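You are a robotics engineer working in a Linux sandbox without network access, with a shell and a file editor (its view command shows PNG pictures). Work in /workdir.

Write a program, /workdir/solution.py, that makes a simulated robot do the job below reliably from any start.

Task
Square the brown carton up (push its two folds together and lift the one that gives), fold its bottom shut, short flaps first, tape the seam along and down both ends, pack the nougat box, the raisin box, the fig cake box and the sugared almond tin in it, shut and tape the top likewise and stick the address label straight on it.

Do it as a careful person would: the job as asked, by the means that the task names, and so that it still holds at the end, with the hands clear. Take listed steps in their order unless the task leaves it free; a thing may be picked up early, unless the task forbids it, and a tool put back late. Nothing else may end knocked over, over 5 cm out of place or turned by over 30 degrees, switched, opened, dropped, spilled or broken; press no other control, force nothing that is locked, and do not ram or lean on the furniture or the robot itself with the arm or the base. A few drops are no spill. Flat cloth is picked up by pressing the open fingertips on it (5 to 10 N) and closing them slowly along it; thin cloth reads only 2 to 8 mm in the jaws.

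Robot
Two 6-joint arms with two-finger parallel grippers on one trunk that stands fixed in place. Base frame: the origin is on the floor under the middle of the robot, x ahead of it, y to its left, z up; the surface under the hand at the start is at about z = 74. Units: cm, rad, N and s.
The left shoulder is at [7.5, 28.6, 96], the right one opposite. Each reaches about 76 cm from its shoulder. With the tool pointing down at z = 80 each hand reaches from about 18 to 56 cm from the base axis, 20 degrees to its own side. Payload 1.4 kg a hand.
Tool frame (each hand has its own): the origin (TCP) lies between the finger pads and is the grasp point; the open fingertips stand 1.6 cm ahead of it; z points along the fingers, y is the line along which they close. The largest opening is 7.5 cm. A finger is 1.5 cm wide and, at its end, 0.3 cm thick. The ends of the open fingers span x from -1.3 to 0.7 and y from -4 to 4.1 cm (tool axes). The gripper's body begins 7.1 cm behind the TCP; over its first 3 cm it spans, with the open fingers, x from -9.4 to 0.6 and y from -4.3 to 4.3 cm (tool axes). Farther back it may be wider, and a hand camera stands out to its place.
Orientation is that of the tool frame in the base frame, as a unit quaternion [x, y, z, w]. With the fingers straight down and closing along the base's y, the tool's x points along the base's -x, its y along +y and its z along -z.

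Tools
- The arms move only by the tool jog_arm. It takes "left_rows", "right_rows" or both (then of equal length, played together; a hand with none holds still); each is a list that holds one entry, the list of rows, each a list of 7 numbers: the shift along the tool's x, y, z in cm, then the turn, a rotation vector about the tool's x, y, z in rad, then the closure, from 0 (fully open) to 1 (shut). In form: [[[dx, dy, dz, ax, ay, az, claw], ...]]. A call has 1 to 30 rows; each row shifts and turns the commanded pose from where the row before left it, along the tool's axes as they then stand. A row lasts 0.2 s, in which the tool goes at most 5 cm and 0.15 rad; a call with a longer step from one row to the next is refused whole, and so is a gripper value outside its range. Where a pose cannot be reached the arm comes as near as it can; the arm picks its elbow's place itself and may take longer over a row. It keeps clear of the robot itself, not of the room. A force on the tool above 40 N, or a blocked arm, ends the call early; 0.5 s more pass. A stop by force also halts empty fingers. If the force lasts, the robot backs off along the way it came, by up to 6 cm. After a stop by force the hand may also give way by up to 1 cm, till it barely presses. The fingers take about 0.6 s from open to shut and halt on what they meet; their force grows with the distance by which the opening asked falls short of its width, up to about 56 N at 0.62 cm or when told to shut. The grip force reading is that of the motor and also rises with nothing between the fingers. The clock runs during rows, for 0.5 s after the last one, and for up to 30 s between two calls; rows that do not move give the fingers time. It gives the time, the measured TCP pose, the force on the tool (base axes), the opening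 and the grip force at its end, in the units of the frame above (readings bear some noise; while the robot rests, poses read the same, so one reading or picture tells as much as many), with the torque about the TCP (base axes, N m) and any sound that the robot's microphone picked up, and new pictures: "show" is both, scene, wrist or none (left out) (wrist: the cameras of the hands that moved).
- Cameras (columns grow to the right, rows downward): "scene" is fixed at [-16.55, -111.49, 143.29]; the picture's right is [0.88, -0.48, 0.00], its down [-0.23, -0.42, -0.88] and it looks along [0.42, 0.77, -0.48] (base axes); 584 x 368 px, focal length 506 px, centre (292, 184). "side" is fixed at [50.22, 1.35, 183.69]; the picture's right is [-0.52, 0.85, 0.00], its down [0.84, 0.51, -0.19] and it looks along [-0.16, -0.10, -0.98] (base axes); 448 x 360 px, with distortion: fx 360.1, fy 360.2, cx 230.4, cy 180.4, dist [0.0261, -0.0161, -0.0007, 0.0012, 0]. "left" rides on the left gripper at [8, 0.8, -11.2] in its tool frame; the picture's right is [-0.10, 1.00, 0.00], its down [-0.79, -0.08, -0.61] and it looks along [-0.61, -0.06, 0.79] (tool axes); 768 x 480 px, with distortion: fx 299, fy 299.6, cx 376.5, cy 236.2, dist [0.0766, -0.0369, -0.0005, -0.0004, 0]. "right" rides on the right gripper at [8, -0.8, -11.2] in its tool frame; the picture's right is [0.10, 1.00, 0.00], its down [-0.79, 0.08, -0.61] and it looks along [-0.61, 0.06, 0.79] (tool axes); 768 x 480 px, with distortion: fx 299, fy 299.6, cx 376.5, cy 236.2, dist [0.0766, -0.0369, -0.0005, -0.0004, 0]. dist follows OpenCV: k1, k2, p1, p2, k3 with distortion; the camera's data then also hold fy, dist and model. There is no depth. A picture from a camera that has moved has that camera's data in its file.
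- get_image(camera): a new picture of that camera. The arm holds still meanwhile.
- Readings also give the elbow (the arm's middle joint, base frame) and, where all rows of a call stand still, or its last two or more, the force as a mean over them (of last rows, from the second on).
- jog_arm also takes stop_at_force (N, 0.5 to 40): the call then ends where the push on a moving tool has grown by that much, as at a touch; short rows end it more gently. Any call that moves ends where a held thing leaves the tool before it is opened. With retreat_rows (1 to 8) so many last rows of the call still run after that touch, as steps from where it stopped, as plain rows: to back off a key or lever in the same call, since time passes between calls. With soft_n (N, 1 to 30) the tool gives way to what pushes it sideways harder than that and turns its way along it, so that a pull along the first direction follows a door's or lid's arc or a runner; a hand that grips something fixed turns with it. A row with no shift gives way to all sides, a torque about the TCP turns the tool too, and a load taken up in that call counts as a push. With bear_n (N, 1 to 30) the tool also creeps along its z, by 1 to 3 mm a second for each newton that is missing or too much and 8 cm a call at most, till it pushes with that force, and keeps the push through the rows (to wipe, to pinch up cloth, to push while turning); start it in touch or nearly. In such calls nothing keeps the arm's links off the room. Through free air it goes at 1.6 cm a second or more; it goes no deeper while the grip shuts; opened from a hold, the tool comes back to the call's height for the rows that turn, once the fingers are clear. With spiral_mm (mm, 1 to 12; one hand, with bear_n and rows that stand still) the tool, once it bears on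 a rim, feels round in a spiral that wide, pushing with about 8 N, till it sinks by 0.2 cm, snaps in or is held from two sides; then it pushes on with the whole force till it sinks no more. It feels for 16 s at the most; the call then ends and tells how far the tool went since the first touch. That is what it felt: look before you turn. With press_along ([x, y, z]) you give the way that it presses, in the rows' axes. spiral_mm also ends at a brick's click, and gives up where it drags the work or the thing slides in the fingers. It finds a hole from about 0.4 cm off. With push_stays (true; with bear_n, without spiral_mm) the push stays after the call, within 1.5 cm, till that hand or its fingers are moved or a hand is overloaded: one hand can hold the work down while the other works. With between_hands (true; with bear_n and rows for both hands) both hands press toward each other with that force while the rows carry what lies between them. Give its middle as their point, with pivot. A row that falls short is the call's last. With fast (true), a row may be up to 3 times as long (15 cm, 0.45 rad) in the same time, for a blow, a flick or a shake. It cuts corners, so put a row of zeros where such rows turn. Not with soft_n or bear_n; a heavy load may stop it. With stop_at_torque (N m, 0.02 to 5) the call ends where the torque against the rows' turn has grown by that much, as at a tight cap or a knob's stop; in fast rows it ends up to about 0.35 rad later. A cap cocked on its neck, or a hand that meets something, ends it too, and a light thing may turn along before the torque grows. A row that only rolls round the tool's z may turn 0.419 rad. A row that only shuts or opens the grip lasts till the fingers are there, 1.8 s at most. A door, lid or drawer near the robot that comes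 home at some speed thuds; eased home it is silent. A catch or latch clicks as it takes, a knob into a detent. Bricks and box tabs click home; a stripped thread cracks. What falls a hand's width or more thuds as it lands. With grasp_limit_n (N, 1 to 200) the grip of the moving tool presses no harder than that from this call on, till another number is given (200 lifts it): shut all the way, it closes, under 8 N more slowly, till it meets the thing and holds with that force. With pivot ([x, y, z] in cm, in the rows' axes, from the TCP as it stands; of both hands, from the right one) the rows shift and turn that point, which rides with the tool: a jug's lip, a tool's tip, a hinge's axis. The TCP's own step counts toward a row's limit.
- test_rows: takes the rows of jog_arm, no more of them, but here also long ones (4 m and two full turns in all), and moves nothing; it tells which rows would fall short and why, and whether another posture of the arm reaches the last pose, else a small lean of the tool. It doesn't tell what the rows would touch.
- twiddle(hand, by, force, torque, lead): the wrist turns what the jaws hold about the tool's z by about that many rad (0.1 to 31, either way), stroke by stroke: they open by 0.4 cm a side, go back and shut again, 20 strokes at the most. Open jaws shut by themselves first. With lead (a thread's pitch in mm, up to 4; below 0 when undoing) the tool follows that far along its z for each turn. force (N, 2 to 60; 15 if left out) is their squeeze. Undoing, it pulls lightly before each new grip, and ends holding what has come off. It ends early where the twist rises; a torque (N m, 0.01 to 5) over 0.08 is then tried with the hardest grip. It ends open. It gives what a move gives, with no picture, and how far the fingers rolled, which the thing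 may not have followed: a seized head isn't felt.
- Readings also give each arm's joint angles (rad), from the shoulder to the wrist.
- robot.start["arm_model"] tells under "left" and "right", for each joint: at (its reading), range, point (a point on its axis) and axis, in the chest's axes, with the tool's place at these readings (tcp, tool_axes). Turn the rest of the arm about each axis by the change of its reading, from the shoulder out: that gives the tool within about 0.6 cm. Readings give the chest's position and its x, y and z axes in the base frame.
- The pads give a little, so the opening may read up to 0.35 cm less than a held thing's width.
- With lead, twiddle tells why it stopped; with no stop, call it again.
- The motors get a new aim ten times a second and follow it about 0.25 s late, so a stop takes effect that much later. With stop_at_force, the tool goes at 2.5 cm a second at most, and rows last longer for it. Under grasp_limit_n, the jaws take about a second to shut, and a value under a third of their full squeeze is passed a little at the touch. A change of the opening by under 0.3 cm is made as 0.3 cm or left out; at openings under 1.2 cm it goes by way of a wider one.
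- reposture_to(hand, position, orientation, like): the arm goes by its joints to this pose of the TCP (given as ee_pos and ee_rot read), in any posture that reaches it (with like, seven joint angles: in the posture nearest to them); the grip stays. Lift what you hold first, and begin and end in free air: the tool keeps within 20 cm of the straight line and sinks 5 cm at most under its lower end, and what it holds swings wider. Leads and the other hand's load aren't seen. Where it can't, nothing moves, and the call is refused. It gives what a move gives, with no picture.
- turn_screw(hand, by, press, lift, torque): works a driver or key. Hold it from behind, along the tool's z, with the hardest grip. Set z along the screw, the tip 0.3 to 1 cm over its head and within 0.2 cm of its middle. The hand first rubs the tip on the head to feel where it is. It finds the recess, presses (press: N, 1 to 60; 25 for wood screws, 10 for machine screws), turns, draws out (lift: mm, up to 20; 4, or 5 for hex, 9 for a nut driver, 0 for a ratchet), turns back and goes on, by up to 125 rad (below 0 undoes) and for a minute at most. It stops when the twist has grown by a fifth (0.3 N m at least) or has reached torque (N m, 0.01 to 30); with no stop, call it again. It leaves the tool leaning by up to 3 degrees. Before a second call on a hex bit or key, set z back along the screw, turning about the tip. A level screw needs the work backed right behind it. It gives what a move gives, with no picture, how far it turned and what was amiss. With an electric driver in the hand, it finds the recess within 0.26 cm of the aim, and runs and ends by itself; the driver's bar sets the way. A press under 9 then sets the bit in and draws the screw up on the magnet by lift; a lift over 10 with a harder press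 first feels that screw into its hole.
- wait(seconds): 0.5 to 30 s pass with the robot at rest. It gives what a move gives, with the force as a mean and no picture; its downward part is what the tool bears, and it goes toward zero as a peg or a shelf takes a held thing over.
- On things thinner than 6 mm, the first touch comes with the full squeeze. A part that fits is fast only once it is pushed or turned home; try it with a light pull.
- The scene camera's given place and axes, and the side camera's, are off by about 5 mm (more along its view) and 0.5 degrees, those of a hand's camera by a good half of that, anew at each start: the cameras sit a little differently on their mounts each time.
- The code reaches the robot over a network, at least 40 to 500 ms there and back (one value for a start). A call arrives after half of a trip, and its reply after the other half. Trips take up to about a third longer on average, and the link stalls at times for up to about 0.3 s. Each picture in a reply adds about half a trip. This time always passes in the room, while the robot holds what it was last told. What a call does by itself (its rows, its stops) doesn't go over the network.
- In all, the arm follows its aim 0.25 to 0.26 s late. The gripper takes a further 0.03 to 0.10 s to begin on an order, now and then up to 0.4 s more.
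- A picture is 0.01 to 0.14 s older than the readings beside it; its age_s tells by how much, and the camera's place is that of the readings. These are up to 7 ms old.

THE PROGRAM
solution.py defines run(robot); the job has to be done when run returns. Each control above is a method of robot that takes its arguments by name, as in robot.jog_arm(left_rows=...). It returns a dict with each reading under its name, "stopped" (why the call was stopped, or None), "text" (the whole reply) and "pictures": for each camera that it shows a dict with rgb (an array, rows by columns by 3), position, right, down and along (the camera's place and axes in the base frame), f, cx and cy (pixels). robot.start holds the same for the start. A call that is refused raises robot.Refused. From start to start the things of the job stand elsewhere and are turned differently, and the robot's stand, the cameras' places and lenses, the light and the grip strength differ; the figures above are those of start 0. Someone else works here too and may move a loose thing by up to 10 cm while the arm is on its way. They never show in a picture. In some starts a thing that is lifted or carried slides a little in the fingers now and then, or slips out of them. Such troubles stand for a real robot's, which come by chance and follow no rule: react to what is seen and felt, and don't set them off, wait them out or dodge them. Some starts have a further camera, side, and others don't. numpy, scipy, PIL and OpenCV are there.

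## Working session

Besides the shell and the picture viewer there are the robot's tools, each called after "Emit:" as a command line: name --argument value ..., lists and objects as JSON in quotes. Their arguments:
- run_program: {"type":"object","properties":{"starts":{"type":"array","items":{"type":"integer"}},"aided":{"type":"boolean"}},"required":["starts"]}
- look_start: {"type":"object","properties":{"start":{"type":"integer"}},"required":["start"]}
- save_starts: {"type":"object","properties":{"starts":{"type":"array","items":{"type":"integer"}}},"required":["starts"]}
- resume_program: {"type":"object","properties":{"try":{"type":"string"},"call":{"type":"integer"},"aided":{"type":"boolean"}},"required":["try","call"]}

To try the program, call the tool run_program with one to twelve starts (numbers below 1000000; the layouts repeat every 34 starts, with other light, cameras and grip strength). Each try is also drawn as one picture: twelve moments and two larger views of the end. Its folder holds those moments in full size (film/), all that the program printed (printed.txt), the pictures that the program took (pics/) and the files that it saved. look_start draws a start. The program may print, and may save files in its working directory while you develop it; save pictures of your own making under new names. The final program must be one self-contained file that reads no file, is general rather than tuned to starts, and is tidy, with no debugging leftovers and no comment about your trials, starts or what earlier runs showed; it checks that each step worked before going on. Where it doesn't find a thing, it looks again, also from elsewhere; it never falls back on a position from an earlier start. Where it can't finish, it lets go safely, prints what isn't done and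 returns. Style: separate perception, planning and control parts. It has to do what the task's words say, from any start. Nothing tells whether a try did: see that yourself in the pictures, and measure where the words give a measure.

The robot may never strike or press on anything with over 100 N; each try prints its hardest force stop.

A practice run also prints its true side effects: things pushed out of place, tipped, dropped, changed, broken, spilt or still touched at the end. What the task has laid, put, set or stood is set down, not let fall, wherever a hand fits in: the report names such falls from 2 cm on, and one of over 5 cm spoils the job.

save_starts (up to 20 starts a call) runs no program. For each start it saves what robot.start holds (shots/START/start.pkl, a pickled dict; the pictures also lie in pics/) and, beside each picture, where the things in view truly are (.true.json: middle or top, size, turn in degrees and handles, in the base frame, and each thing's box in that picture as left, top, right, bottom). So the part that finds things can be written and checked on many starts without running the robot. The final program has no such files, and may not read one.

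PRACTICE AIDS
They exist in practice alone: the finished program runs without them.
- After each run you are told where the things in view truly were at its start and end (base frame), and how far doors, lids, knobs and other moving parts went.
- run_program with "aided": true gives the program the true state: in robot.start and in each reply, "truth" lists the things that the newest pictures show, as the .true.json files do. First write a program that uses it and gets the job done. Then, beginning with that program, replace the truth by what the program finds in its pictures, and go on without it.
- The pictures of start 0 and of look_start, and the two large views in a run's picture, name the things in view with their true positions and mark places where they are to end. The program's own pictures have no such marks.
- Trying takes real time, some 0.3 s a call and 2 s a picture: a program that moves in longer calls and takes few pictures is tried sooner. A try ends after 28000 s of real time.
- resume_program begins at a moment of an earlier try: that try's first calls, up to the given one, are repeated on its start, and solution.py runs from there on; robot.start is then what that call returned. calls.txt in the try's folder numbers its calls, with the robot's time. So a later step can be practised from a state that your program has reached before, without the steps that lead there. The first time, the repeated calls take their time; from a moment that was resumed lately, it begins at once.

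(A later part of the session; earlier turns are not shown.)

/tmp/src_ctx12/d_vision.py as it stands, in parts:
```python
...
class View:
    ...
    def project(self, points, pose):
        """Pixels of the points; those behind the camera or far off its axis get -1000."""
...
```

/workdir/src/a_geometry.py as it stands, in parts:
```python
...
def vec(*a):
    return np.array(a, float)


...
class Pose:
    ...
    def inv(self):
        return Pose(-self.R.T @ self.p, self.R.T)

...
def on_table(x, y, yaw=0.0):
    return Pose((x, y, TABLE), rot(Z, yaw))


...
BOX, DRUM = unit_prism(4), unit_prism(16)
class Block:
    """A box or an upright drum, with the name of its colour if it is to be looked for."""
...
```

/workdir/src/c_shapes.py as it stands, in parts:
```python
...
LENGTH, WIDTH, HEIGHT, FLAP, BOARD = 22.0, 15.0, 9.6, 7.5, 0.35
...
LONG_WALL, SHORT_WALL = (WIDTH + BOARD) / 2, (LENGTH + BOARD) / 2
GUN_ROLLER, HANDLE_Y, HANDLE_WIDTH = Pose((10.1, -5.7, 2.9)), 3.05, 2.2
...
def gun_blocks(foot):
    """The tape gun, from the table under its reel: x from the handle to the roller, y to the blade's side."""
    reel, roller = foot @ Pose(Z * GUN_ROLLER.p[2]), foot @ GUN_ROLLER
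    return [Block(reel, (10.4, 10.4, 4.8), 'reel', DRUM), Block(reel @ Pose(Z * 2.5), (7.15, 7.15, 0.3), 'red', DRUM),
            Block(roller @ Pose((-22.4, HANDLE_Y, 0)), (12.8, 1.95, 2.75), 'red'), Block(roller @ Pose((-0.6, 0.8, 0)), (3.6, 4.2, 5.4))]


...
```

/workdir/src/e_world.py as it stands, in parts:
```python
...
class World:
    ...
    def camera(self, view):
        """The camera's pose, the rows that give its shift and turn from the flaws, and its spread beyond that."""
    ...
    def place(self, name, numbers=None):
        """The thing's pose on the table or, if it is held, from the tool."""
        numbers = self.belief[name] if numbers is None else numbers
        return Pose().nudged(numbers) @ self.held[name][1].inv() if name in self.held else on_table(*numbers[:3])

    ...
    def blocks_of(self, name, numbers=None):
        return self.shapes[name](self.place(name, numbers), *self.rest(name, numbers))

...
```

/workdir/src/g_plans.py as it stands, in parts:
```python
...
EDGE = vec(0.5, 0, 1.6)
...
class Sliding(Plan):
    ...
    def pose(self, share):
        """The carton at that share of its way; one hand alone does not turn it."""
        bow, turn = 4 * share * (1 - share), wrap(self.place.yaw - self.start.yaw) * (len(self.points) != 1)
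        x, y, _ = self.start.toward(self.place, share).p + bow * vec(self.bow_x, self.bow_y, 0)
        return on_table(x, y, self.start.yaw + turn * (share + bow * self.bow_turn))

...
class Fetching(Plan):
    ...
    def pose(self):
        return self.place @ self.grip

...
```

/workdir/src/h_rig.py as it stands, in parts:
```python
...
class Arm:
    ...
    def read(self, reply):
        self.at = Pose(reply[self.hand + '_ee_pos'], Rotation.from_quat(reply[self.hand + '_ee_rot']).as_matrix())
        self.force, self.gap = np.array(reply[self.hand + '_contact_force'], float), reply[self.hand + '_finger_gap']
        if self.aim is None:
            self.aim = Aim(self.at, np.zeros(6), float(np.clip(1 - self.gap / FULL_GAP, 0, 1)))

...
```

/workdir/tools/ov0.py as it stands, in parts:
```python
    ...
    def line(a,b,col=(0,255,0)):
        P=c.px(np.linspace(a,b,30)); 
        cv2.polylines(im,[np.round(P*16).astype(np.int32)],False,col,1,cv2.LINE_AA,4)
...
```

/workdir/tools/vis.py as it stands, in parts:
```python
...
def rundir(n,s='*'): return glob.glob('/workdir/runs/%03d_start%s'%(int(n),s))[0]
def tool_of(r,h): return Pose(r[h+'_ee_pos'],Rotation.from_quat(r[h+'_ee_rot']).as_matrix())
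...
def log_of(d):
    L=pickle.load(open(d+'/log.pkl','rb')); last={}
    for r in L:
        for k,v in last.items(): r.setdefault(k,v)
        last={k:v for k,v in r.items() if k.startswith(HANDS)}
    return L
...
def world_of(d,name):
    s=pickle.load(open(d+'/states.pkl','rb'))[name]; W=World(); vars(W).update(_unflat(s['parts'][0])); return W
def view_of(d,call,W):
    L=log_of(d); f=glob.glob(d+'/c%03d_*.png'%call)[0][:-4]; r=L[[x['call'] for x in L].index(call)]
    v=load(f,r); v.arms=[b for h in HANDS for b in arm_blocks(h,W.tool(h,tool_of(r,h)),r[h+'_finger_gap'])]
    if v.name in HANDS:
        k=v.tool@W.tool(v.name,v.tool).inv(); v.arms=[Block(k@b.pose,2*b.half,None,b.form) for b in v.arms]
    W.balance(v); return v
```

```bash
cd /workdir && cat > /tmp/a.py <<'E'
exec(open('/workdir/tools/vis.py').read())
d=rundir(103); W=world_of(d,'end'); L=log_of(d)
print(sorted(os.listdir(d+'/film')))
ims=[]
for c in (311,312,313,314):
    v=view_of(d,c,W); r=[x for x in L if x['call']==c][0]
    print(c,v.name,[ (t['name'],t['centre'],t.get('yaw'),t.get('tilt'),t.get('axis')) for t in r.get('truth') or [] if 'gun' in t['name']])
    cam=W.camera(v)[0]
    tool=W.tool('right',tool_of(r,'right')); G=tool@W.place('gun')
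    im=cv2.resize(v.rgb[:,:,::-1],None,fx=2,fy=2,interpolation=cv2.INTER_CUBIC)
    for b in gun_blocks(G)+W.blocks_of('carton'):
        for e in b.form[2]:
            p=v.project(b.pose@(e*b.half),cam)
            if np.abs(p).max()<3000: cv2.line(im,*[tuple((q*2+.5).round().astype(int).tolist()) for q in p],(0,255,0) if b.paint!='brown' else (255,255,0),1,cv2.LINE_AA)
    ims.append(im)
print('roller',(G@GUN_ROLLER).p,'middle',G@GUN_ROLLER@vec(-13.6,4.8,0)); print((G@GUN_ROLLER).R)
cv2.imwrite('view/a.png',ims[1]); 
cv2.imwrite('view/b.png',np.hstack([cv2.resize(ims[2][100:500,400:800],None,fx=2,fy=2),cv2.resize(ims[3][120:520,200:600],None,fx=2,fy=2)]))
E
python3 /tmp/a.py
```

```text
['00_91s.png', '01_116s.png', '02_146s.png', '03_173s.png', '04_224s.png', '05_290s.png', '06_342s.png', '07_407s.png', '08_468s.png', '09_509s.png', '10_565s.png', '11_634s.png']
311 left [('red tape gun', [57.1, -12.3, 106.4], -1.0, 88, None)]
312 right [('red tape gun', [57.1, -12.3, 106.4], -1.0, 88, None)]
313 scene [('red tape gun', [57.1, -12.3, 106.4], -1.0, 88, None)]
314 side [('red tape gun', [57.1, -12.3, 106.4], -1.0, 88, None)]
roller [ 60.79 -12.78  92.76] middle [ 56.8  -12.53 106.61]
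[[ 0.58  0.81  0.02]
 [-0.01  0.03 -1.  ]
 [-0.81  0.58  0.02]]
```

View /workdir/view/a.png

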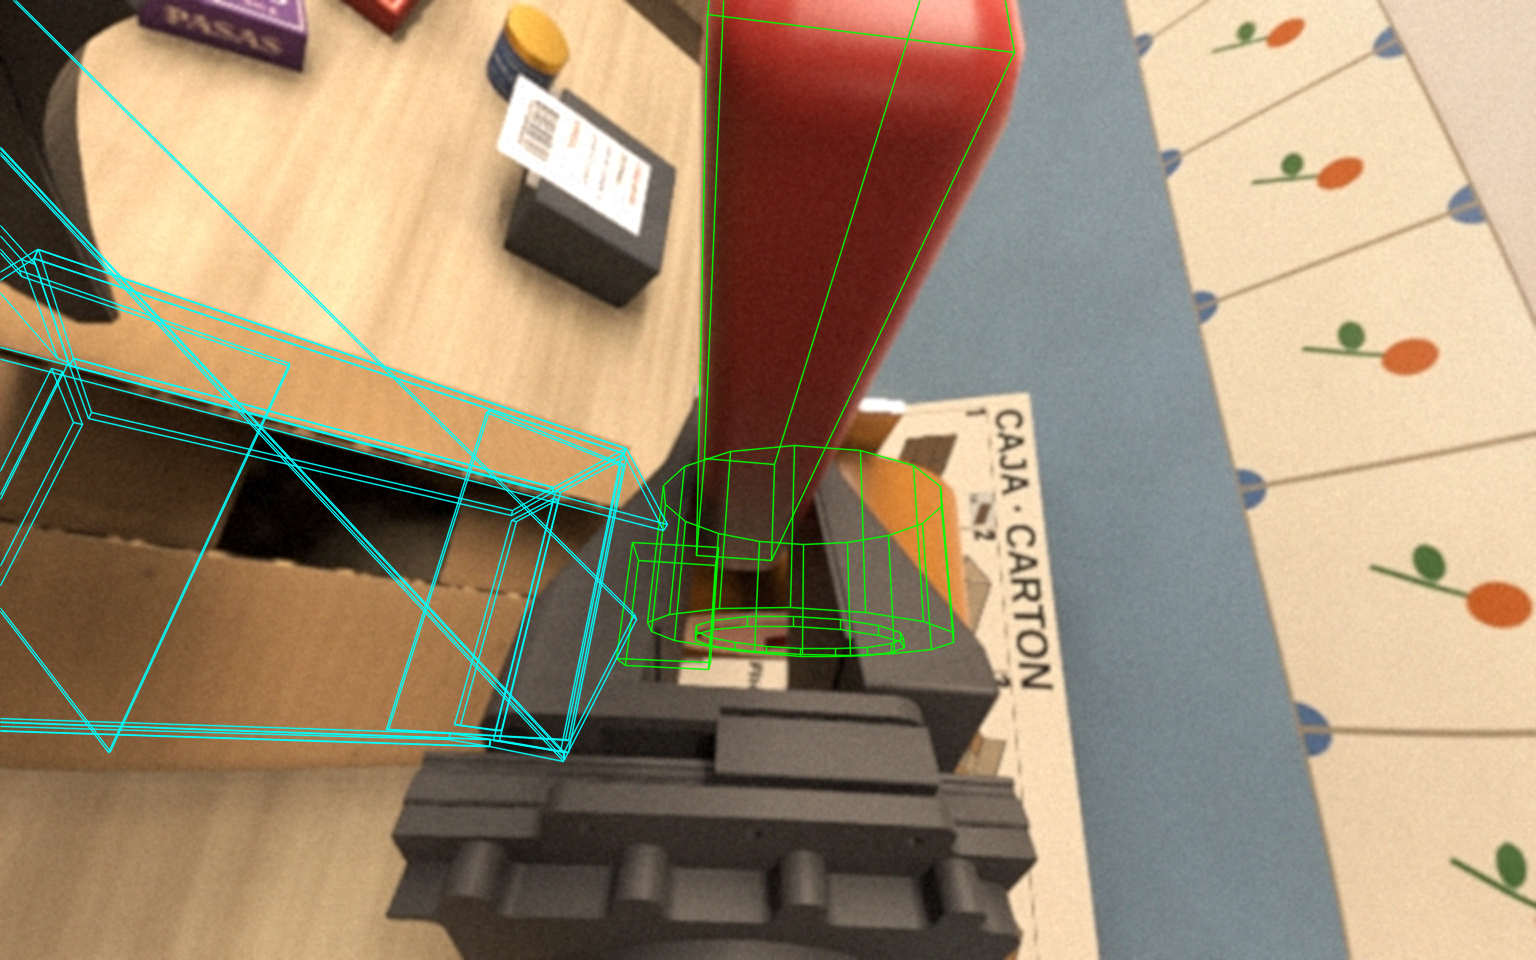

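View /workdir/view/b.png

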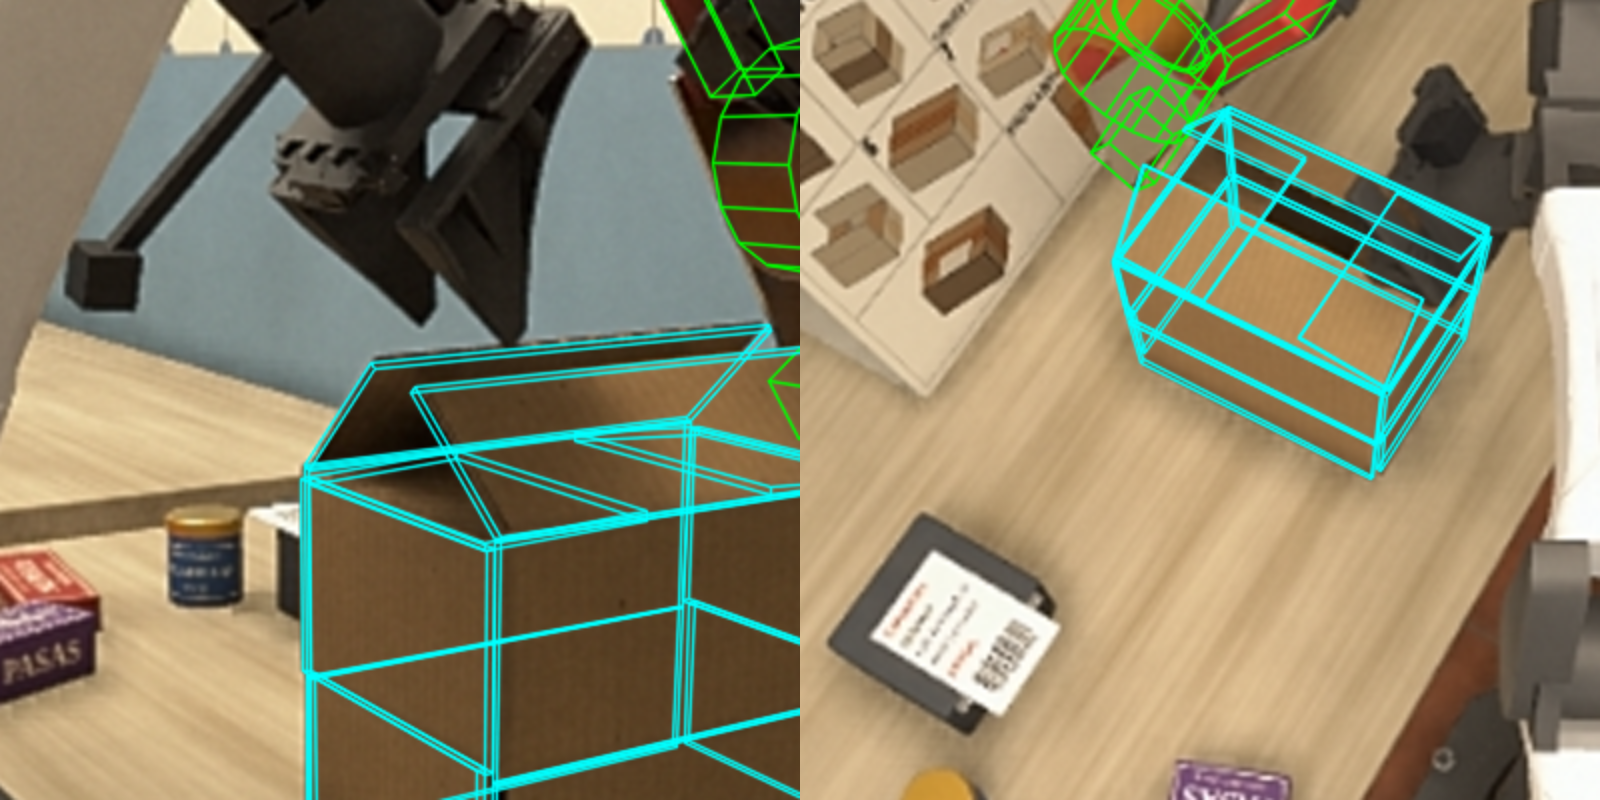

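```bash
cd /workdir && cat > /tmp/a.py <<'E'
exec(open('/workdir/tools/vis.py').read())
d=rundir(103); W=world_of(d,'end'); L=log_of(d)
np.set_printoptions(precision=1)
K=W.place('carton')
for r in L:
    if 321<=r['call']<=336:
        tool=W.tool('right',tool_of(r,'right')); G=tool@W.place('gun')@GUN_ROLLER
        l=W.tool('left',tool_of(r,'left'))
        print(r['call'],'roller',K.inv()@G.p-(SHORT_WALL+BOARD/2,0,17.35),'slope %.0f'%math.degrees(math.asin(G.R[0,0])),'F',np.round(r['right_contact_force']),'T',np.round(r['right_torque'],1),'left',K.inv()@l@EDGE,np.round(r['left_contact_force']),r.get('heard'),r['time'])
E
python3 /tmp/a.py; for r in 076 078 091 092 093; do echo $r; grep -n -i -E "behind|close|wall|^up|edge| up |top |roll" runs/${r}_*/printed.txt | cut -c1-210 | head -14; done
```

```text
321 roller [ 3.3 -0.1  3.2] slope 37 F [-2.  0. -5.] T [0.  0.2 0. ] left [-7.9  0.4 17.2] [ 0. -0. 10.] None 607.3
322 roller [ 3.3 -0.1  3.2] slope 37 F [-2.  0. -4.] T [-0.   0.2  0. ] left [-7.7  0.1 17.2] [-1.  2.  9.] None 608.6
323 roller [3.  0.  1.1] slope 31 F [-3.  0. -6.] T [0.  0.2 0. ] left [-7.7  0.1 17.2] [-1.  2.  9.] None 610.2
324 roller [ 2.7  0.  -6. ] slope 21 F [-2.  0. -5.] T [-0.   0.2 -0. ] left [-7.7  0.1 17.2] [-0.  3.  8.] None 613.1
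325 roller [ 3.1 -0.1 -5.6] slope 21 F [-0.  0. -4.] T [ 0.   0.2 -0. ] left [-7.7  0.1 17.2] [-1.  1.  8.] None 614.4
326 roller [ 2.2 -0.  -5.6] slope 19 F [-1.  0. -4.] T [ 0.   0.2 -0. ] left [-7.7  0.1 17.2] [-1.  2. 10.] None 615.7
327 roller [-0.1  0.5 -5.7] slope 17 F [-1.  1. -5.] T [ 0.1 -0.3 -0.1] left [-7.7  0.1 17.3] [-0.  2. 10.] None 618.0
328 roller [-0.1  0.4 -4. ] slope 18 F [ 7. -0. -2.] T [ 0.1 -0.1  0. ] left [-7.6  0.1 17.3] [-1.  1.  9.] None 619.9
329 roller [-0.2  0.4 -1.4] slope 27 F [-1.  0. -5.] T [-0.  -0.1  0. ] left [-7.6  0.1 17.3] [-0.  1.  9.] None 622.0
330 roller [0.4 0.2 0.6] slope 30 F [ 2.  0. -3.] T [ 0.   0.2 -0. ] left [-7.6  0.1 17.3] [-1.  2. 10.] None 623.5
331 roller [0.3 0.1 1.4] slope 32 F [ 3.  0. -3.] T [0.  0.3 0. ] left [-7.6  0.1 17.2] [-1.  1.  9.] None 625.2
332 roller [-0.  -0.1  1.7] slope 32 F [ 2. -1. -3.] T [0.  0.2 0. ] left [-7.6  0.1 17.2] [-1.  2.  9.] None 626.5
333 roller [-0.2 -1.   0.5] slope 34 F [ 5.  0. -3.] T [ 0.2 -0.3  0.2] left [-7.6  0.1 17.2] [-1.  1. 10.] None 628.1
334 roller [-5.9 -2.  -0.9] slope 30 F [ 6. -1. -2.] T [ 0.1 -0.5  0. ] left [-7.6  0.1 17.2] [-0.  2.  9.] None 630.3
335 roller [-10.5  -1.2  -0.3] slope 26 F [ 6.  0. -5.] T [ 0.1 -0.4  0.1] left [-7.6  0.1 17.2] [-0.  2.  9.] None 632.4
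336 roller [-10.9  -1.2  -0.5] slope 25 F [ 4. -1. -3.] T [-0.  -0.2  0.2] left [-7.3 -0.1 18.4] [-2.  2.  3.] None 633.9
076
1:  read [-0.  14.  13.8] true [-0.  14.4 14.1] phi 35  #196 behind W88 B 90 90 89 90 T 0~ -0 1 1~ c[50.9 -10.4 86.4] x[1 0.05 -0 ] z[-0 0.01 -1 ] | r[56.1 -9.3 107.8] e[-0.1 -0 -0.1] F[-3 1 -5]
2:== mark behind call 196
3:  read [ 0.  14.1 14.4] true [-0.1 14.  14.4] phi 31  #198 close W88 B 90 90 89 90 T 0~ -0 1 1~ c[50.9 -10.4 86.4] x[1 0.05 -0 ] z[-0 0.01 -1 ] | r[57 -9.3 108.7] e[0.3 0 0.2] F[3 1 -2]
4:  read [-0.3 13.2 14.1] true [-0.3 13.4 14.1] phi 30  #199 wall W88 B 90 90 90 90 T 0~ -0 1 1~ c[50.4 -10.3 86.4] x[1 0.07 -0 ] z[-0 0 -1] | r[56.9 -9.2 108.6] e[0.1 0.1 -0.1] F[6 0 -2]
5:  read [-0.1 12.2 16.8] true [-0.1 12.6 16.8] phi 32 rip #201 up W88 B 90 90 90 90 T 0~ -0 1 1~ c[49.7 -10.3 86.4] x[1 0.08 -0 ] z[-0 0 -1] | r[55.1 -9.3 111 ] e[-0.2 0 -0.5] F[6 0 -4]
6:  read [ 0.2 10.9 18.9] true [ 0.3 11.  18.8] phi 33  #203 edge W88 B 90 90 90 90 T 0~ -0 1 1~ c[49.7 -10.3 86.4] x[1 0.08 -0 ] z[-0 0 -1] | r[53.3 -9.5 113 ] e[-0.2 -0.1 0.1] F[3 -0 -4]
7:  read [ 0.2 10.6 18.5] true [ 0.3 10.8 18.8] phi 33 rip #204 top W88 B 90 90 90 90 T 0~ -0 1 1~ c[49.7 -10.3 86.4] x[1 0.08 -0 ] z[-0 0 -1] | r[53.3 -9.5 112.7] e[-0.1 -0.1 0.1] F[2 -1 4]
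8:  read [ 0.2  5.1 18.5] true [-0.   5.3 18.8] phi 31 rip #205 roll W88 B 90 90 90 90 T 0~ -0 1 1~ c[49.7 -10.3 86.4] x[1 0.08 -0 ] z[-0 0 -1] | r[48.5 -9.6 112.9] e[0.1 -0 -0.1] F[3 -1 3]
9:  read [ 0.3  0.4 18.3] true [ 0.4  0.9 18.7] phi 27 rip #206 roll W88 B 90 90 90 90 T 0~ -0 1 1~ c[49.7 -10.3 86.4] x[1 0.08 -0 ] z[-0 0 -1] | r[45.5 -9.7 113.2] e[0.1 -0 -0.2] F[2 -1 -0]
12:  read [ 0.2 -6.5 18.7] true [ 0.3 -6.3 18.9] phi 40 rip, rip #208 roll W88 B 90 90 90 90 T 0~ -0 1 1~ c[49.7 -10.3 86.4] x[1 0.08 -0 ] z[-0 0 -1] | r[33.9 -10.1 111.7] e[-0.1 -0.1 0.3] F[1 -1 2]
13:  read [  0.1 -10.8  19. ] true [  0.2 -10.5  19.1] phi 52 rip #209 roll W88 B 90 90 90 90 T 0~ -0 1 1~ c[49.7 -10.3 86.4] x[1 0.08 -0 ] z[-0 0 -1] | r[26 -10.4 109.6] e[-0.1 -0.1 0.3] F[1 -2 5]
14:  read [  0.  -13.3  16.3] true [  0.2 -13.3  15.9] phi 55  #211 edge W88 B 90 90 90 90 T 0~ -0 1 1~ c[50.1 -10.3 86.4] x[1 0.08 -0 ] z[-0 0 -1] | r[22.4 -10.4 105.9] e[-0.2 0 -0.3] F[1 0 -4]
18:  read [  0.6 -11.9  17.4] true [  0.3 -12.   17.3] phi 69  #217 wall W88 B 90 90 90 90 T 0~ -0 -1 1~ c[56.5 -10.1 86.4] x[1 0.09 -0 ] z[-0 0 -1] | r[26.2 -11.3 103.2] e[0.5 -0 0.2] F[-1 1 -3]
078
1:  read [  0.3 -12.6  16.6] true [  0.3 -12.6  16.6] phi 65  #217 wall W88 B 90 90 90 90 T 0~ -0 -1 1~ c[56.5 -10.1 86.4] x[1 0.09 -0 ] z[-0 0 -1] | r[27.3 -11.2 104.5] e[0.2 0 -0.2] F[-3 1 -6]
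091
21:  read [-0.  13.8  4.3] true [ 0.2 14.   4.5] phi 20  #499 behind W89 B 90 90~ 90~ 90 T 90 90 80 90 c[47.1 -11.8 79 ] x[-1 -0.03 -0 ] z[-0 0 1] | r[58.8 -10.6 98.5] e[-0.3 0 -0.1] F[-3 1 -3]
22:== mark behind call 499
23:  read [-0.  13.1  4. ] true [-0.1 13.1  3.8] phi 18  #501 close W89 B 90 90~ 90~ 90 T 90 90 80 90 c[47.1 -11.8 79 ] x[-1 -0.03 -0 ] z[-0 0 1] | r[58.8 -10.6 98.2] e[0 0.1 -0.4] F[2 0 -6]
24:  read [-0.1 11.9  4.8] true [ 0.  12.3  4.7] phi 18 rip #502 wall W89 B 90 90~ 90~ 90 T 90 90 80 90 c[47.1 -11.8 79 ] x[-1 -0.03 -0 ] z[-0 0 1] | r[57.7 -10.7 98.9] e[-0.1 -0 0.4] F[2 1 -6]
25:  read [-0.2 12.1  9.8] true [ 0.  12.4  9.6] phi 29  #505 up W89 B 90 90~ 90~ 90 T 90 90 80 90 c[47.1 -11.8 79 ] x[-1 -0.03 -0 ] z[-0 0 1] | r[54.1 -10.8 103.4] e[0 0 -0.2] F[5 0 -4]
26:  read [ 0.  11.3 12. ] true [ 0.3 11.5 11.7] phi 34  #508 edge W89 B 90 90~ 90~ 90 T 90 90 80 90 c[47.1 -11.8 79 ] x[-1 -0.03 -0 ] z[-0 0 1] | r[51.5 -11 105 ] e[0 -0 0.3] F[3 -0 -3]
27:  read [ 1.1 11.4 10.6] true [ 1.  11.6 10.5] phi 34  #509 top W89 B 90 90~ 90~ 90 T 90 90 80 90 c[47.1 -11.8 79 ] x[-1 -0.03 -0 ] z[-0 0 1] | r[51.8 -11.3 103.5] e[0.3 -0.3 -0.9] F[3 0 0]
28:  read [ 2.2  6.5 11.2] true [ 2.5  6.8 11.2] phi 34  #510 roll W89 B 90 90~ 90~ 90~ T 90 90 84 90 c[47 -11.8 79 ] x[-1 -0.03 0 ] z[0 0 1] | r[47.2 -11.6 104.2] e[0.8 -0.5 -0.6] F[3 -1 1]
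29:  read [ 1.7  0.5 11.2] true [ 2.3  0.8 11.3] phi 27 snap #511 roll W89 B 90 90~ 90~ 90~ T 90 90 84 90 c[47 -11.8 79 ] x[-1 -0.03 0 ] z[0 0 1] | r[43.2 -11.6 104.8] e[-0.1 -0.3 -0.4] F[3 -3 2]
32:  read [ 1.6 -5.3 11.4] true [ 2.2 -4.9 11.5] phi 42  #513 roll W89 B 90 90~ 90~ 90~ T 90 90 81 88 c[47 -11.8 79 ] x[-1 -0.03 0 ] z[0 0 1] | r[32.8 -11.8 103.4] e[0.7 -0.2 -0.1] F[3 -1 0]
33:  read [  1.5 -10.5  11.5] true [  1.9 -10.1  11.3] phi 52  #514 roll W89 B 90 90~ 90~ 90~ T 90 90 82 89 c[47 -11.8 79 ] x[-1 -0.03 0 ] z[0 0 1] | r[24.7 -12.1 101.7] e[0.3 -0.1 0 ] F[2 -2 2]
34:  read [  0.1 -10.9  12.4] true [  0.8 -10.7  12.1] phi 61  #517 edge W89 B 90 90~ 90~ 90 T 89 89 75 81 c[47 -11.1 79 ] x[-1 0.02 0 ] z[0 0 1] | r[21.5 -11.9 100.3] e[-0.2 0.2 0.9] F[-2 -3 2]
092
6:  read [ 0.1 14.3  4.5] true [ 0.1 14.1  4.6] phi 20  #500 behind W89 B 90 90~ 90~ 90 T 90 90 90 90 c[47.1 -11.8 79 ] x[-1 -0.03 0 ] z[-0 0 1] | r[59.1 -10.6 98.8] e[0.1 -0 0 ] F[-5 1 -5]
7:== mark behind call 500
8:  read [-0.1 13.7  5.2] true [ 0.  13.8  5.2] phi 19  #502 close W89 B 90 90~ 90~ 90 T 90 90 90 90 c[47.1 -11.8 79 ] x[-1 -0.03 0 ] z[-0 0 1] | r[59.2 -10.6 99.4] e[0.3 0 0.8] F[-1 -0 -5]
9:  read [-0.2 11.8  3.9] true [ 0.1 12.5  3.8] phi 18  #503 wall W89 B 90 90~ 90~ 90 T 90 90 90 90 c[47.1 -11.8 79 ] x[-1 -0.03 0 ] z[-0 0 1] | r[58 -10.6 98.1] e[0.1 0.1 -0.5] F[6 0 -4]
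10:  read [-0.1 11.9  9.8] true [ 0.3 12.2  9.6] phi 28  #506 up W89 B 90 90~ 90~ 90~ T 90 90 90 90 c[47.1 -11.8 79 ] x[-1 -0.03 0 ] z[0 0 1] | r[54.4 -10.9 103.5] e[0.3 -0 -0.1] F[4 0 -3]
11:  read [ 0.3 11.2 11.4] true [ 0.4 11.4 11.3] phi 31  #508 edge W89 B 90 90~ 90~ 90~ T 90 90 90 90 c[47.1 -11.8 79 ] x[-1 -0.03 0 ] z[0 0 1] | r[52.4 -11.2 104.8] e[0.9 -0.2 -0 ] F[1 1 -5]
12:  read [ 1.2 11.7 10.2] true [ 1.3 12.  10.2] phi 32 rip #509 top W89 B 90 90~ 90~ 90 T 90 90 90 90 c[47.1 -11.8 79 ] x[-1 -0.03 0 ] z[-0 0 1] | r[52.8 -11.3 103.5] e[1.2 -0.3 -1.1] F[4 1 -1]
13:  read [ 0.7  4.5 11.1] true [ 1.1  5.  11.3] phi 29 rip #510 roll W89 B 90 90~ 90~ 90 T 90 90 90 90 c[47.1 -11.8 79 ] x[-1 -0.03 -0 ] z[-0 0 1] | r[46.9 -10.9 104.7] e[0.4 0.3 -0.2] F[2 -2 1]
14:  read [ 0.2  0.1 11.1] true [ 0.4  0.5 11.2] phi 24 rip #511 roll W89 B 90 90~ 90~ 90 T 90 90 90 90 c[47.1 -11.8 79 ] x[-1 -0.03 -0 ] z[-0 0 1] | r[44 -10.6 105 ] e[0.6 0.7 -0.2] F[2 -1 -0]
17:  read [ 0.2 -6.5 11. ] true [ 0.8 -6.1 11.1] phi 38 rip, rip #513 roll W89 B 90 90~ 90~ 90~ T 90 90 90 90 c[47.1 -11.8 79 ] x[-1 -0.03 0 ] z[0 0 1] | r[32.7 -11.3 103.7] e[0.4 0.4 0.1] F[2 0 0]
18:  read [  0.1 -11.2  11.1] true [  0.4 -10.8  11. ] phi 49 rip #514 roll W89 B 90 90~ 90~ 90~ T 90 90 90 90 c[47.1 -11.8 79 ] x[-1 -0.03 0 ] z[0 0 1] | r[24.6 -11.7 102 ] e[0.3 0.3 0.2] F[0 -2 3]
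19:  read [ -0.1 -13.1   9.5] true [  0.6 -12.7   9.3] phi 51  #516 edge W89 B 90 90~ 90~ 90~ T 90 90 90 90 c[47.1 -11.8 79 ] x[-1 -0.03 0 ] z[0 0 1] | r[22.2 -11.8 100 ] e[0.4 0.3 0.4] F[0 -0 -4]
23:  read [  0.9 -10.8  11.2] true [  1.4 -10.8  11.2] phi 63  #523 wall W89 B 90 90~ 90~ 90~ T 90 90 90 90 c[53.1 -11.6 79 ] x[-1 -0.02 0 ] z[0 -0 1] | r[27.2 -11 99 ] e[-0.2 0.2 -0.6] F[-0 0 -5]
093
1:  read [-0.  -6.5 11.3] true [ 0.3 -6.5 11.1] phi 38 rip, rip #513 roll W89 B 90~ 90~ 90 90~ T 90 90 90 90 c[47.1 -11.7 79 ] x[-1 -0.03 -0 ] z[0 -0 1] | r[32.4 -10.9 103.9] e[0.3 0.3 0.3] F[2 0 1]
2:  read [  0.1 -11.1  11.4] true [  0.1 -10.7  11.2] phi 43 rip #514 roll W89 B 90~ 90~ 90 90~ T 90 90 90 90 c[47.1 -11.7 79 ] x[-1 -0.03 -0 ] z[0 -0 1] | r[26.3 -11.2 103.2] e[0.3 0.2 0.2] F[2 -2 2]
3:  read [ -0.1 -12.8   8.3] true [  0.2 -12.9   7.8] phi 42  #518 edge W89 B 90~ 90~ 90 90~ T 90 90 90 90 c[47.1 -11.7 79 ] x[-1 -0.03 0 ] z[0 -0 1] | r[24.6 -11 100.2] e[1.2 0.5 0.6] F[-0 -0 -6]
8:  read [  0.4 -12.7   7.5] true [  0.5 -12.7   7.2] phi 53  #526 wall W89 B 90~ 90~ 90 90~ T 90 90 90 90 c[53.8 -11.5 79 ] x[-1 -0.01 0 ] z[0 -0 1] | r[28.5 -10.4 97.6] e[0.5 0.3 0.1] F[-3 -0 -5]
```

View /workdir/runs/103_start42/film/11_634s.png

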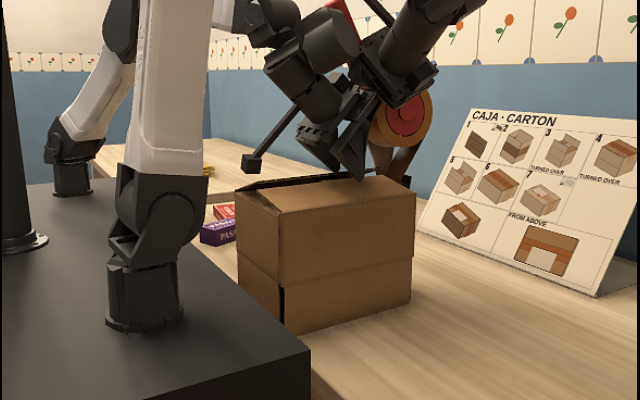

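```bash
cd /workdir && grep -n "def fit_grip" -A22 dev/steps.py | cut -c1-190; grep -n "def gn" -A10 dev/steps.py | cut -c1-220; grep -n "^def grip\|^def roller" -A5 dev/steps.py | cut -c1-200; cat > /tmp/a.py <<'E'
exec(open('/workdir/tools/vis.py').read())
d=rundir(103); W=world_of(d,'10'); L=log_of(d)
G=on_table(49.2,-42.3,9.9); ims=[]
for c in (296,298):
    v=view_of(d,c,W); cam=W.camera(v)[0]; k=5 if c==296 else 8
    im=cv2.resize(v.rgb[:,:,::-1],None,fx=k,fy=k,interpolation=cv2.INTER_CUBIC)
    for b in gun_blocks(G)[:3]+[Block(G@GUN_ROLLER,(2.5,2.5,5),None,DRUM)]:
        for e in b.form[2]:
            p=v.project(b.pose@(e*b.half),cam)
            if np.abs(p).max()<3000: cv2.line(im,*[tuple(((q+.5)*k).round().astype(int).tolist()) for q in p],(0,255,0),1,cv2.LINE_AA)
    u=(v.project((G@vec(4,-2,3))[None],cam)[0]*k).astype(int); print(u)
    im=np.pad(im,((400,400),(400,400),(0,0))); ims.append(im[u[1]:u[1]+800,u[0]:u[0]+800])
cv2.imwrite('view/a.png',np.hstack(ims))
r=L[-1]; tool=W.tool('right',tool_of(r,'right')); W=world_of(d,'end'); print(W.tool('right',tool_of(r,'right'))@W.place('gun')@GUN_ROLLER@vec(-13.6,4.8,0))
E
python3 /tmp/a.py
```

```text
255:def fit_grip(rig):
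256-    if DRY: return grip(30)
257-    return (true_gun(rig.at['right'] @ grip(30).inv()) @ Pose((0.15, -1.15, 0))).inv() @ rig.at['right']
258-def gn(rig, S, G, s):
259-    g = S.inv() @ rig.at['right'] @ G.inv(); t = g if DRY else S.inv() @ true_gun(S @ g) @ Pose((0.15, -1.15, 0))
260-    print('  read', g.p.round(1), 'true', t.p.round(1), 'phi %.0f' % math.degrees(math.atan2(t.R[1, 0], -t.R[2, 0])), rig.reply.get('heard', ''), end=' '); kn(rig, s, ['right'])
261-def side_hold(S, hinge, z, f=0):
262-    own = vec(0.5, 0, 1.6)
263-    return Push(S @ at_point((-5.8, -5, hinge + z), down(40, 48), own), (0, 0, -f), own)
264-def tape(rig, hinge, stage, shift=7):
265-    top, end, r = hinge + 0.2, 11.35, 1.25
266-    S = across(50.9, -10.4, -87)
267-    def go(*w, s='', tries=2):
268-        if len(w) > 1: rig.move(right=[roller(S, *a, G=G) for a in w[:-1]], speed=4)
269-        rig.track(right=roller(S, *w[-1], G=G), speed=4, tries=tries, within=0.4, show='scene'); gn(rig, S, G, s)
270-    G = grip(30)
271-    if stage < 8:
272-        travel(rig, 'right', roller(S, end + 2, top + 3, 46).pose, [Block(S.shifted(Z * top / 2), (16, 23, top))], load=gun_load(G)); rig.move(right=(), show='scene')
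273-        G = fit_grip(rig)
274-        go((end + 3, top + 1, 42), (end + 3, top - 3.3, 35), s='behind'); mark(rig, 'behind', stage=8)
275-    G = fit_grip(rig)
276-    if stage < 9:
277-        go((end + r + 0.7, top - 3.3, 30), s='close')
258:def gn(rig, S, G, s):
259-    g = S.inv() @ rig.at['right'] @ G.inv(); t = g if DRY else S.inv() @ true_gun(S @ g) @ Pose((0.15, -1.15, 0))
260-    print('  read', g.p.round(1), 'true', t.p.round(1), 'phi %.0f' % math.degrees(math.atan2(t.R[1, 0], -t.R[2, 0])), rig.reply.get('heard', ''), end=' '); kn(rig, s, ['right'])
261-def side_hold(S, hinge, z, f=0):
262-    own = vec(0.5, 0, 1.6)
263-    return Push(S @ at_point((-5.8, -5, hinge + z), down(40, 48), own), (0, 0, -f), own)
264-def tape(rig, hinge, stage, shift=7):
265-    top, end, r = hinge + 0.2, 11.35, 1.25
266-    S = across(50.9, -10.4, -87)
267-    def go(*w, s='', tries=2):
268-        if len(w) > 1: rig.move(right=[roller(S, *a, G=G) for a in w[:-1]], speed=4)
236:def roller(S, y, z, phi, fy=0, fz=0, G=grip(30)):
237-    return Push(S @ gun((0, y, z), -90, phi) @ G, S.R @ vec(0, fy, fz), G.inv().p)
238-def rn(rig, S, s='', G=grip(30)):
239-    g = S.inv() @ rig.at['right'] @ G.inv()
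240-    print('   roller', g.p.round(1), 'phi %.0f' % math.degrees(math.atan2(g.R[1, 0], -g.R[2, 0])), 'w', g.R[:, 2].round(2), end=' '); kn(rig, s, ['right'])
241-def short_grip(sg, S, hinge, a, back=0):
[1844 1241]
[2034  530]
[ 46.28 -12.12 105.12]
```

View /workdir/view/a.png

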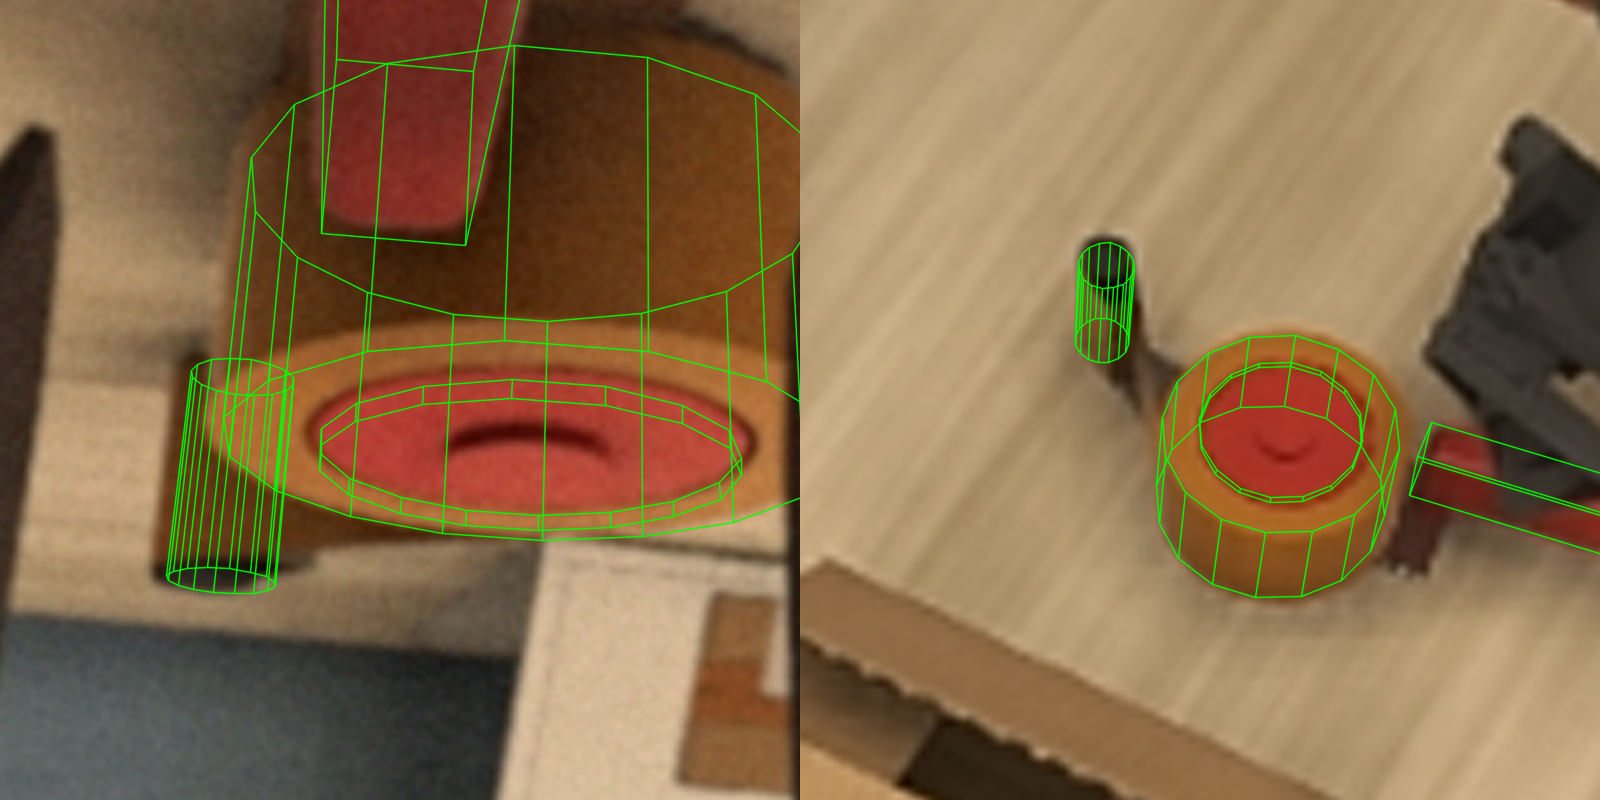

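```bash
cd /workdir && grep -n "def true_gun" -A9 dev/*.py | cut -c1-220 | head -24; grep -n "^def gun\b\|^def gun(" -A6 dev/*.py | cut -c1-200 | head; grep -n "def grip(" -A5 dev/*.py | cut -c1-200 | head -12
```

```text
dev/debug.py:118:def true_gun(guess):
dev/debug.py-119-    t = TRUTH['red tape gun']; c = np.array(t['centre']); d = unit(c - t['handles'][0])
dev/debug.py-120-    def res(v):
dev/debug.py-121-        R = from_rotvec(v) @ guess.R; b = R @ vec(1, -0.08, 0)
dev/debug.py-122-        return np.r_[R @ unit((9.5, 0.96, 0)) - d, np.radians(wrap(heading(b) - t['yaw'], 180)) * np.linalg.norm(b[:2]), 0.05 * v]
dev/debug.py-123-    R = from_rotvec(optimize.least_squares(res, np.zeros(3)).x) @ guess.R
dev/debug.py-124-    return Pose(c - R @ vec(-13.4, 5.25, 0), R)
dev/debug.py:78:def gun(p, psi, phi):
dev/debug.py-79-    s = vec(*cs(psi), 0); c, sn = cs(phi); u = -s * sn - Z * c; w = np.cross(Z, s)
dev/debug.py-80-    return Pose(p, np.column_stack([u, np.cross(w, u), w]))
dev/debug.py-81-def eye_pose(eye, target, off=12, hint=None):
dev/debug.py-82-    """tool pose with the camera at eye and the target `off` degrees from tool z"""
dev/debug.py-83-    d = unit(np.asarray(target, float) - eye)
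dev/debug.py-84-    R = aim(d, -Z if hint is None else hint) @ rot(Y, off)
dev/debug.py:75:def grip(gam, u=-18.3, flip=0):
dev/debug.py-76-    z = vec(math.sin(math.radians(gam)), 0, -math.cos(math.radians(gam)))
dev/debug.py-77-    return Pose((u, 4.4, -0.6), aim(z, vec(1, 0, 1) * (1 if flip else -1)))
dev/debug.py-78-def gun(p, psi, phi):
dev/debug.py-79-    s = vec(*cs(psi), 0); c, sn = cs(phi); u = -s * sn - Z * c; w = np.cross(Z, s)
dev/debug.py-80-    return Pose(p, np.column_stack([u, np.cross(w, u), w]))
```

```bash
cd /workdir && python3 -c "
import cv2
im=cv2.imread('runs/103_start42/film.png'); print(im.shape)
f=cv2.imread('runs/103_start42/film/11_634s.png'); cv2.imwrite('view/b.png',cv2.resize(f[60:280,290:470],None,fx=4,fy=4,interpolation=cv2.INTER_CUBIC))
h=im.shape[0]; cv2.imwrite('view/a.png',im[int(h*.6):])"; ls runs/103_start42/pics | tail -4
```

```text
(1000, 1280, 3)
356_scene.json
356_scene.png
357_side.json
357_side.png
```

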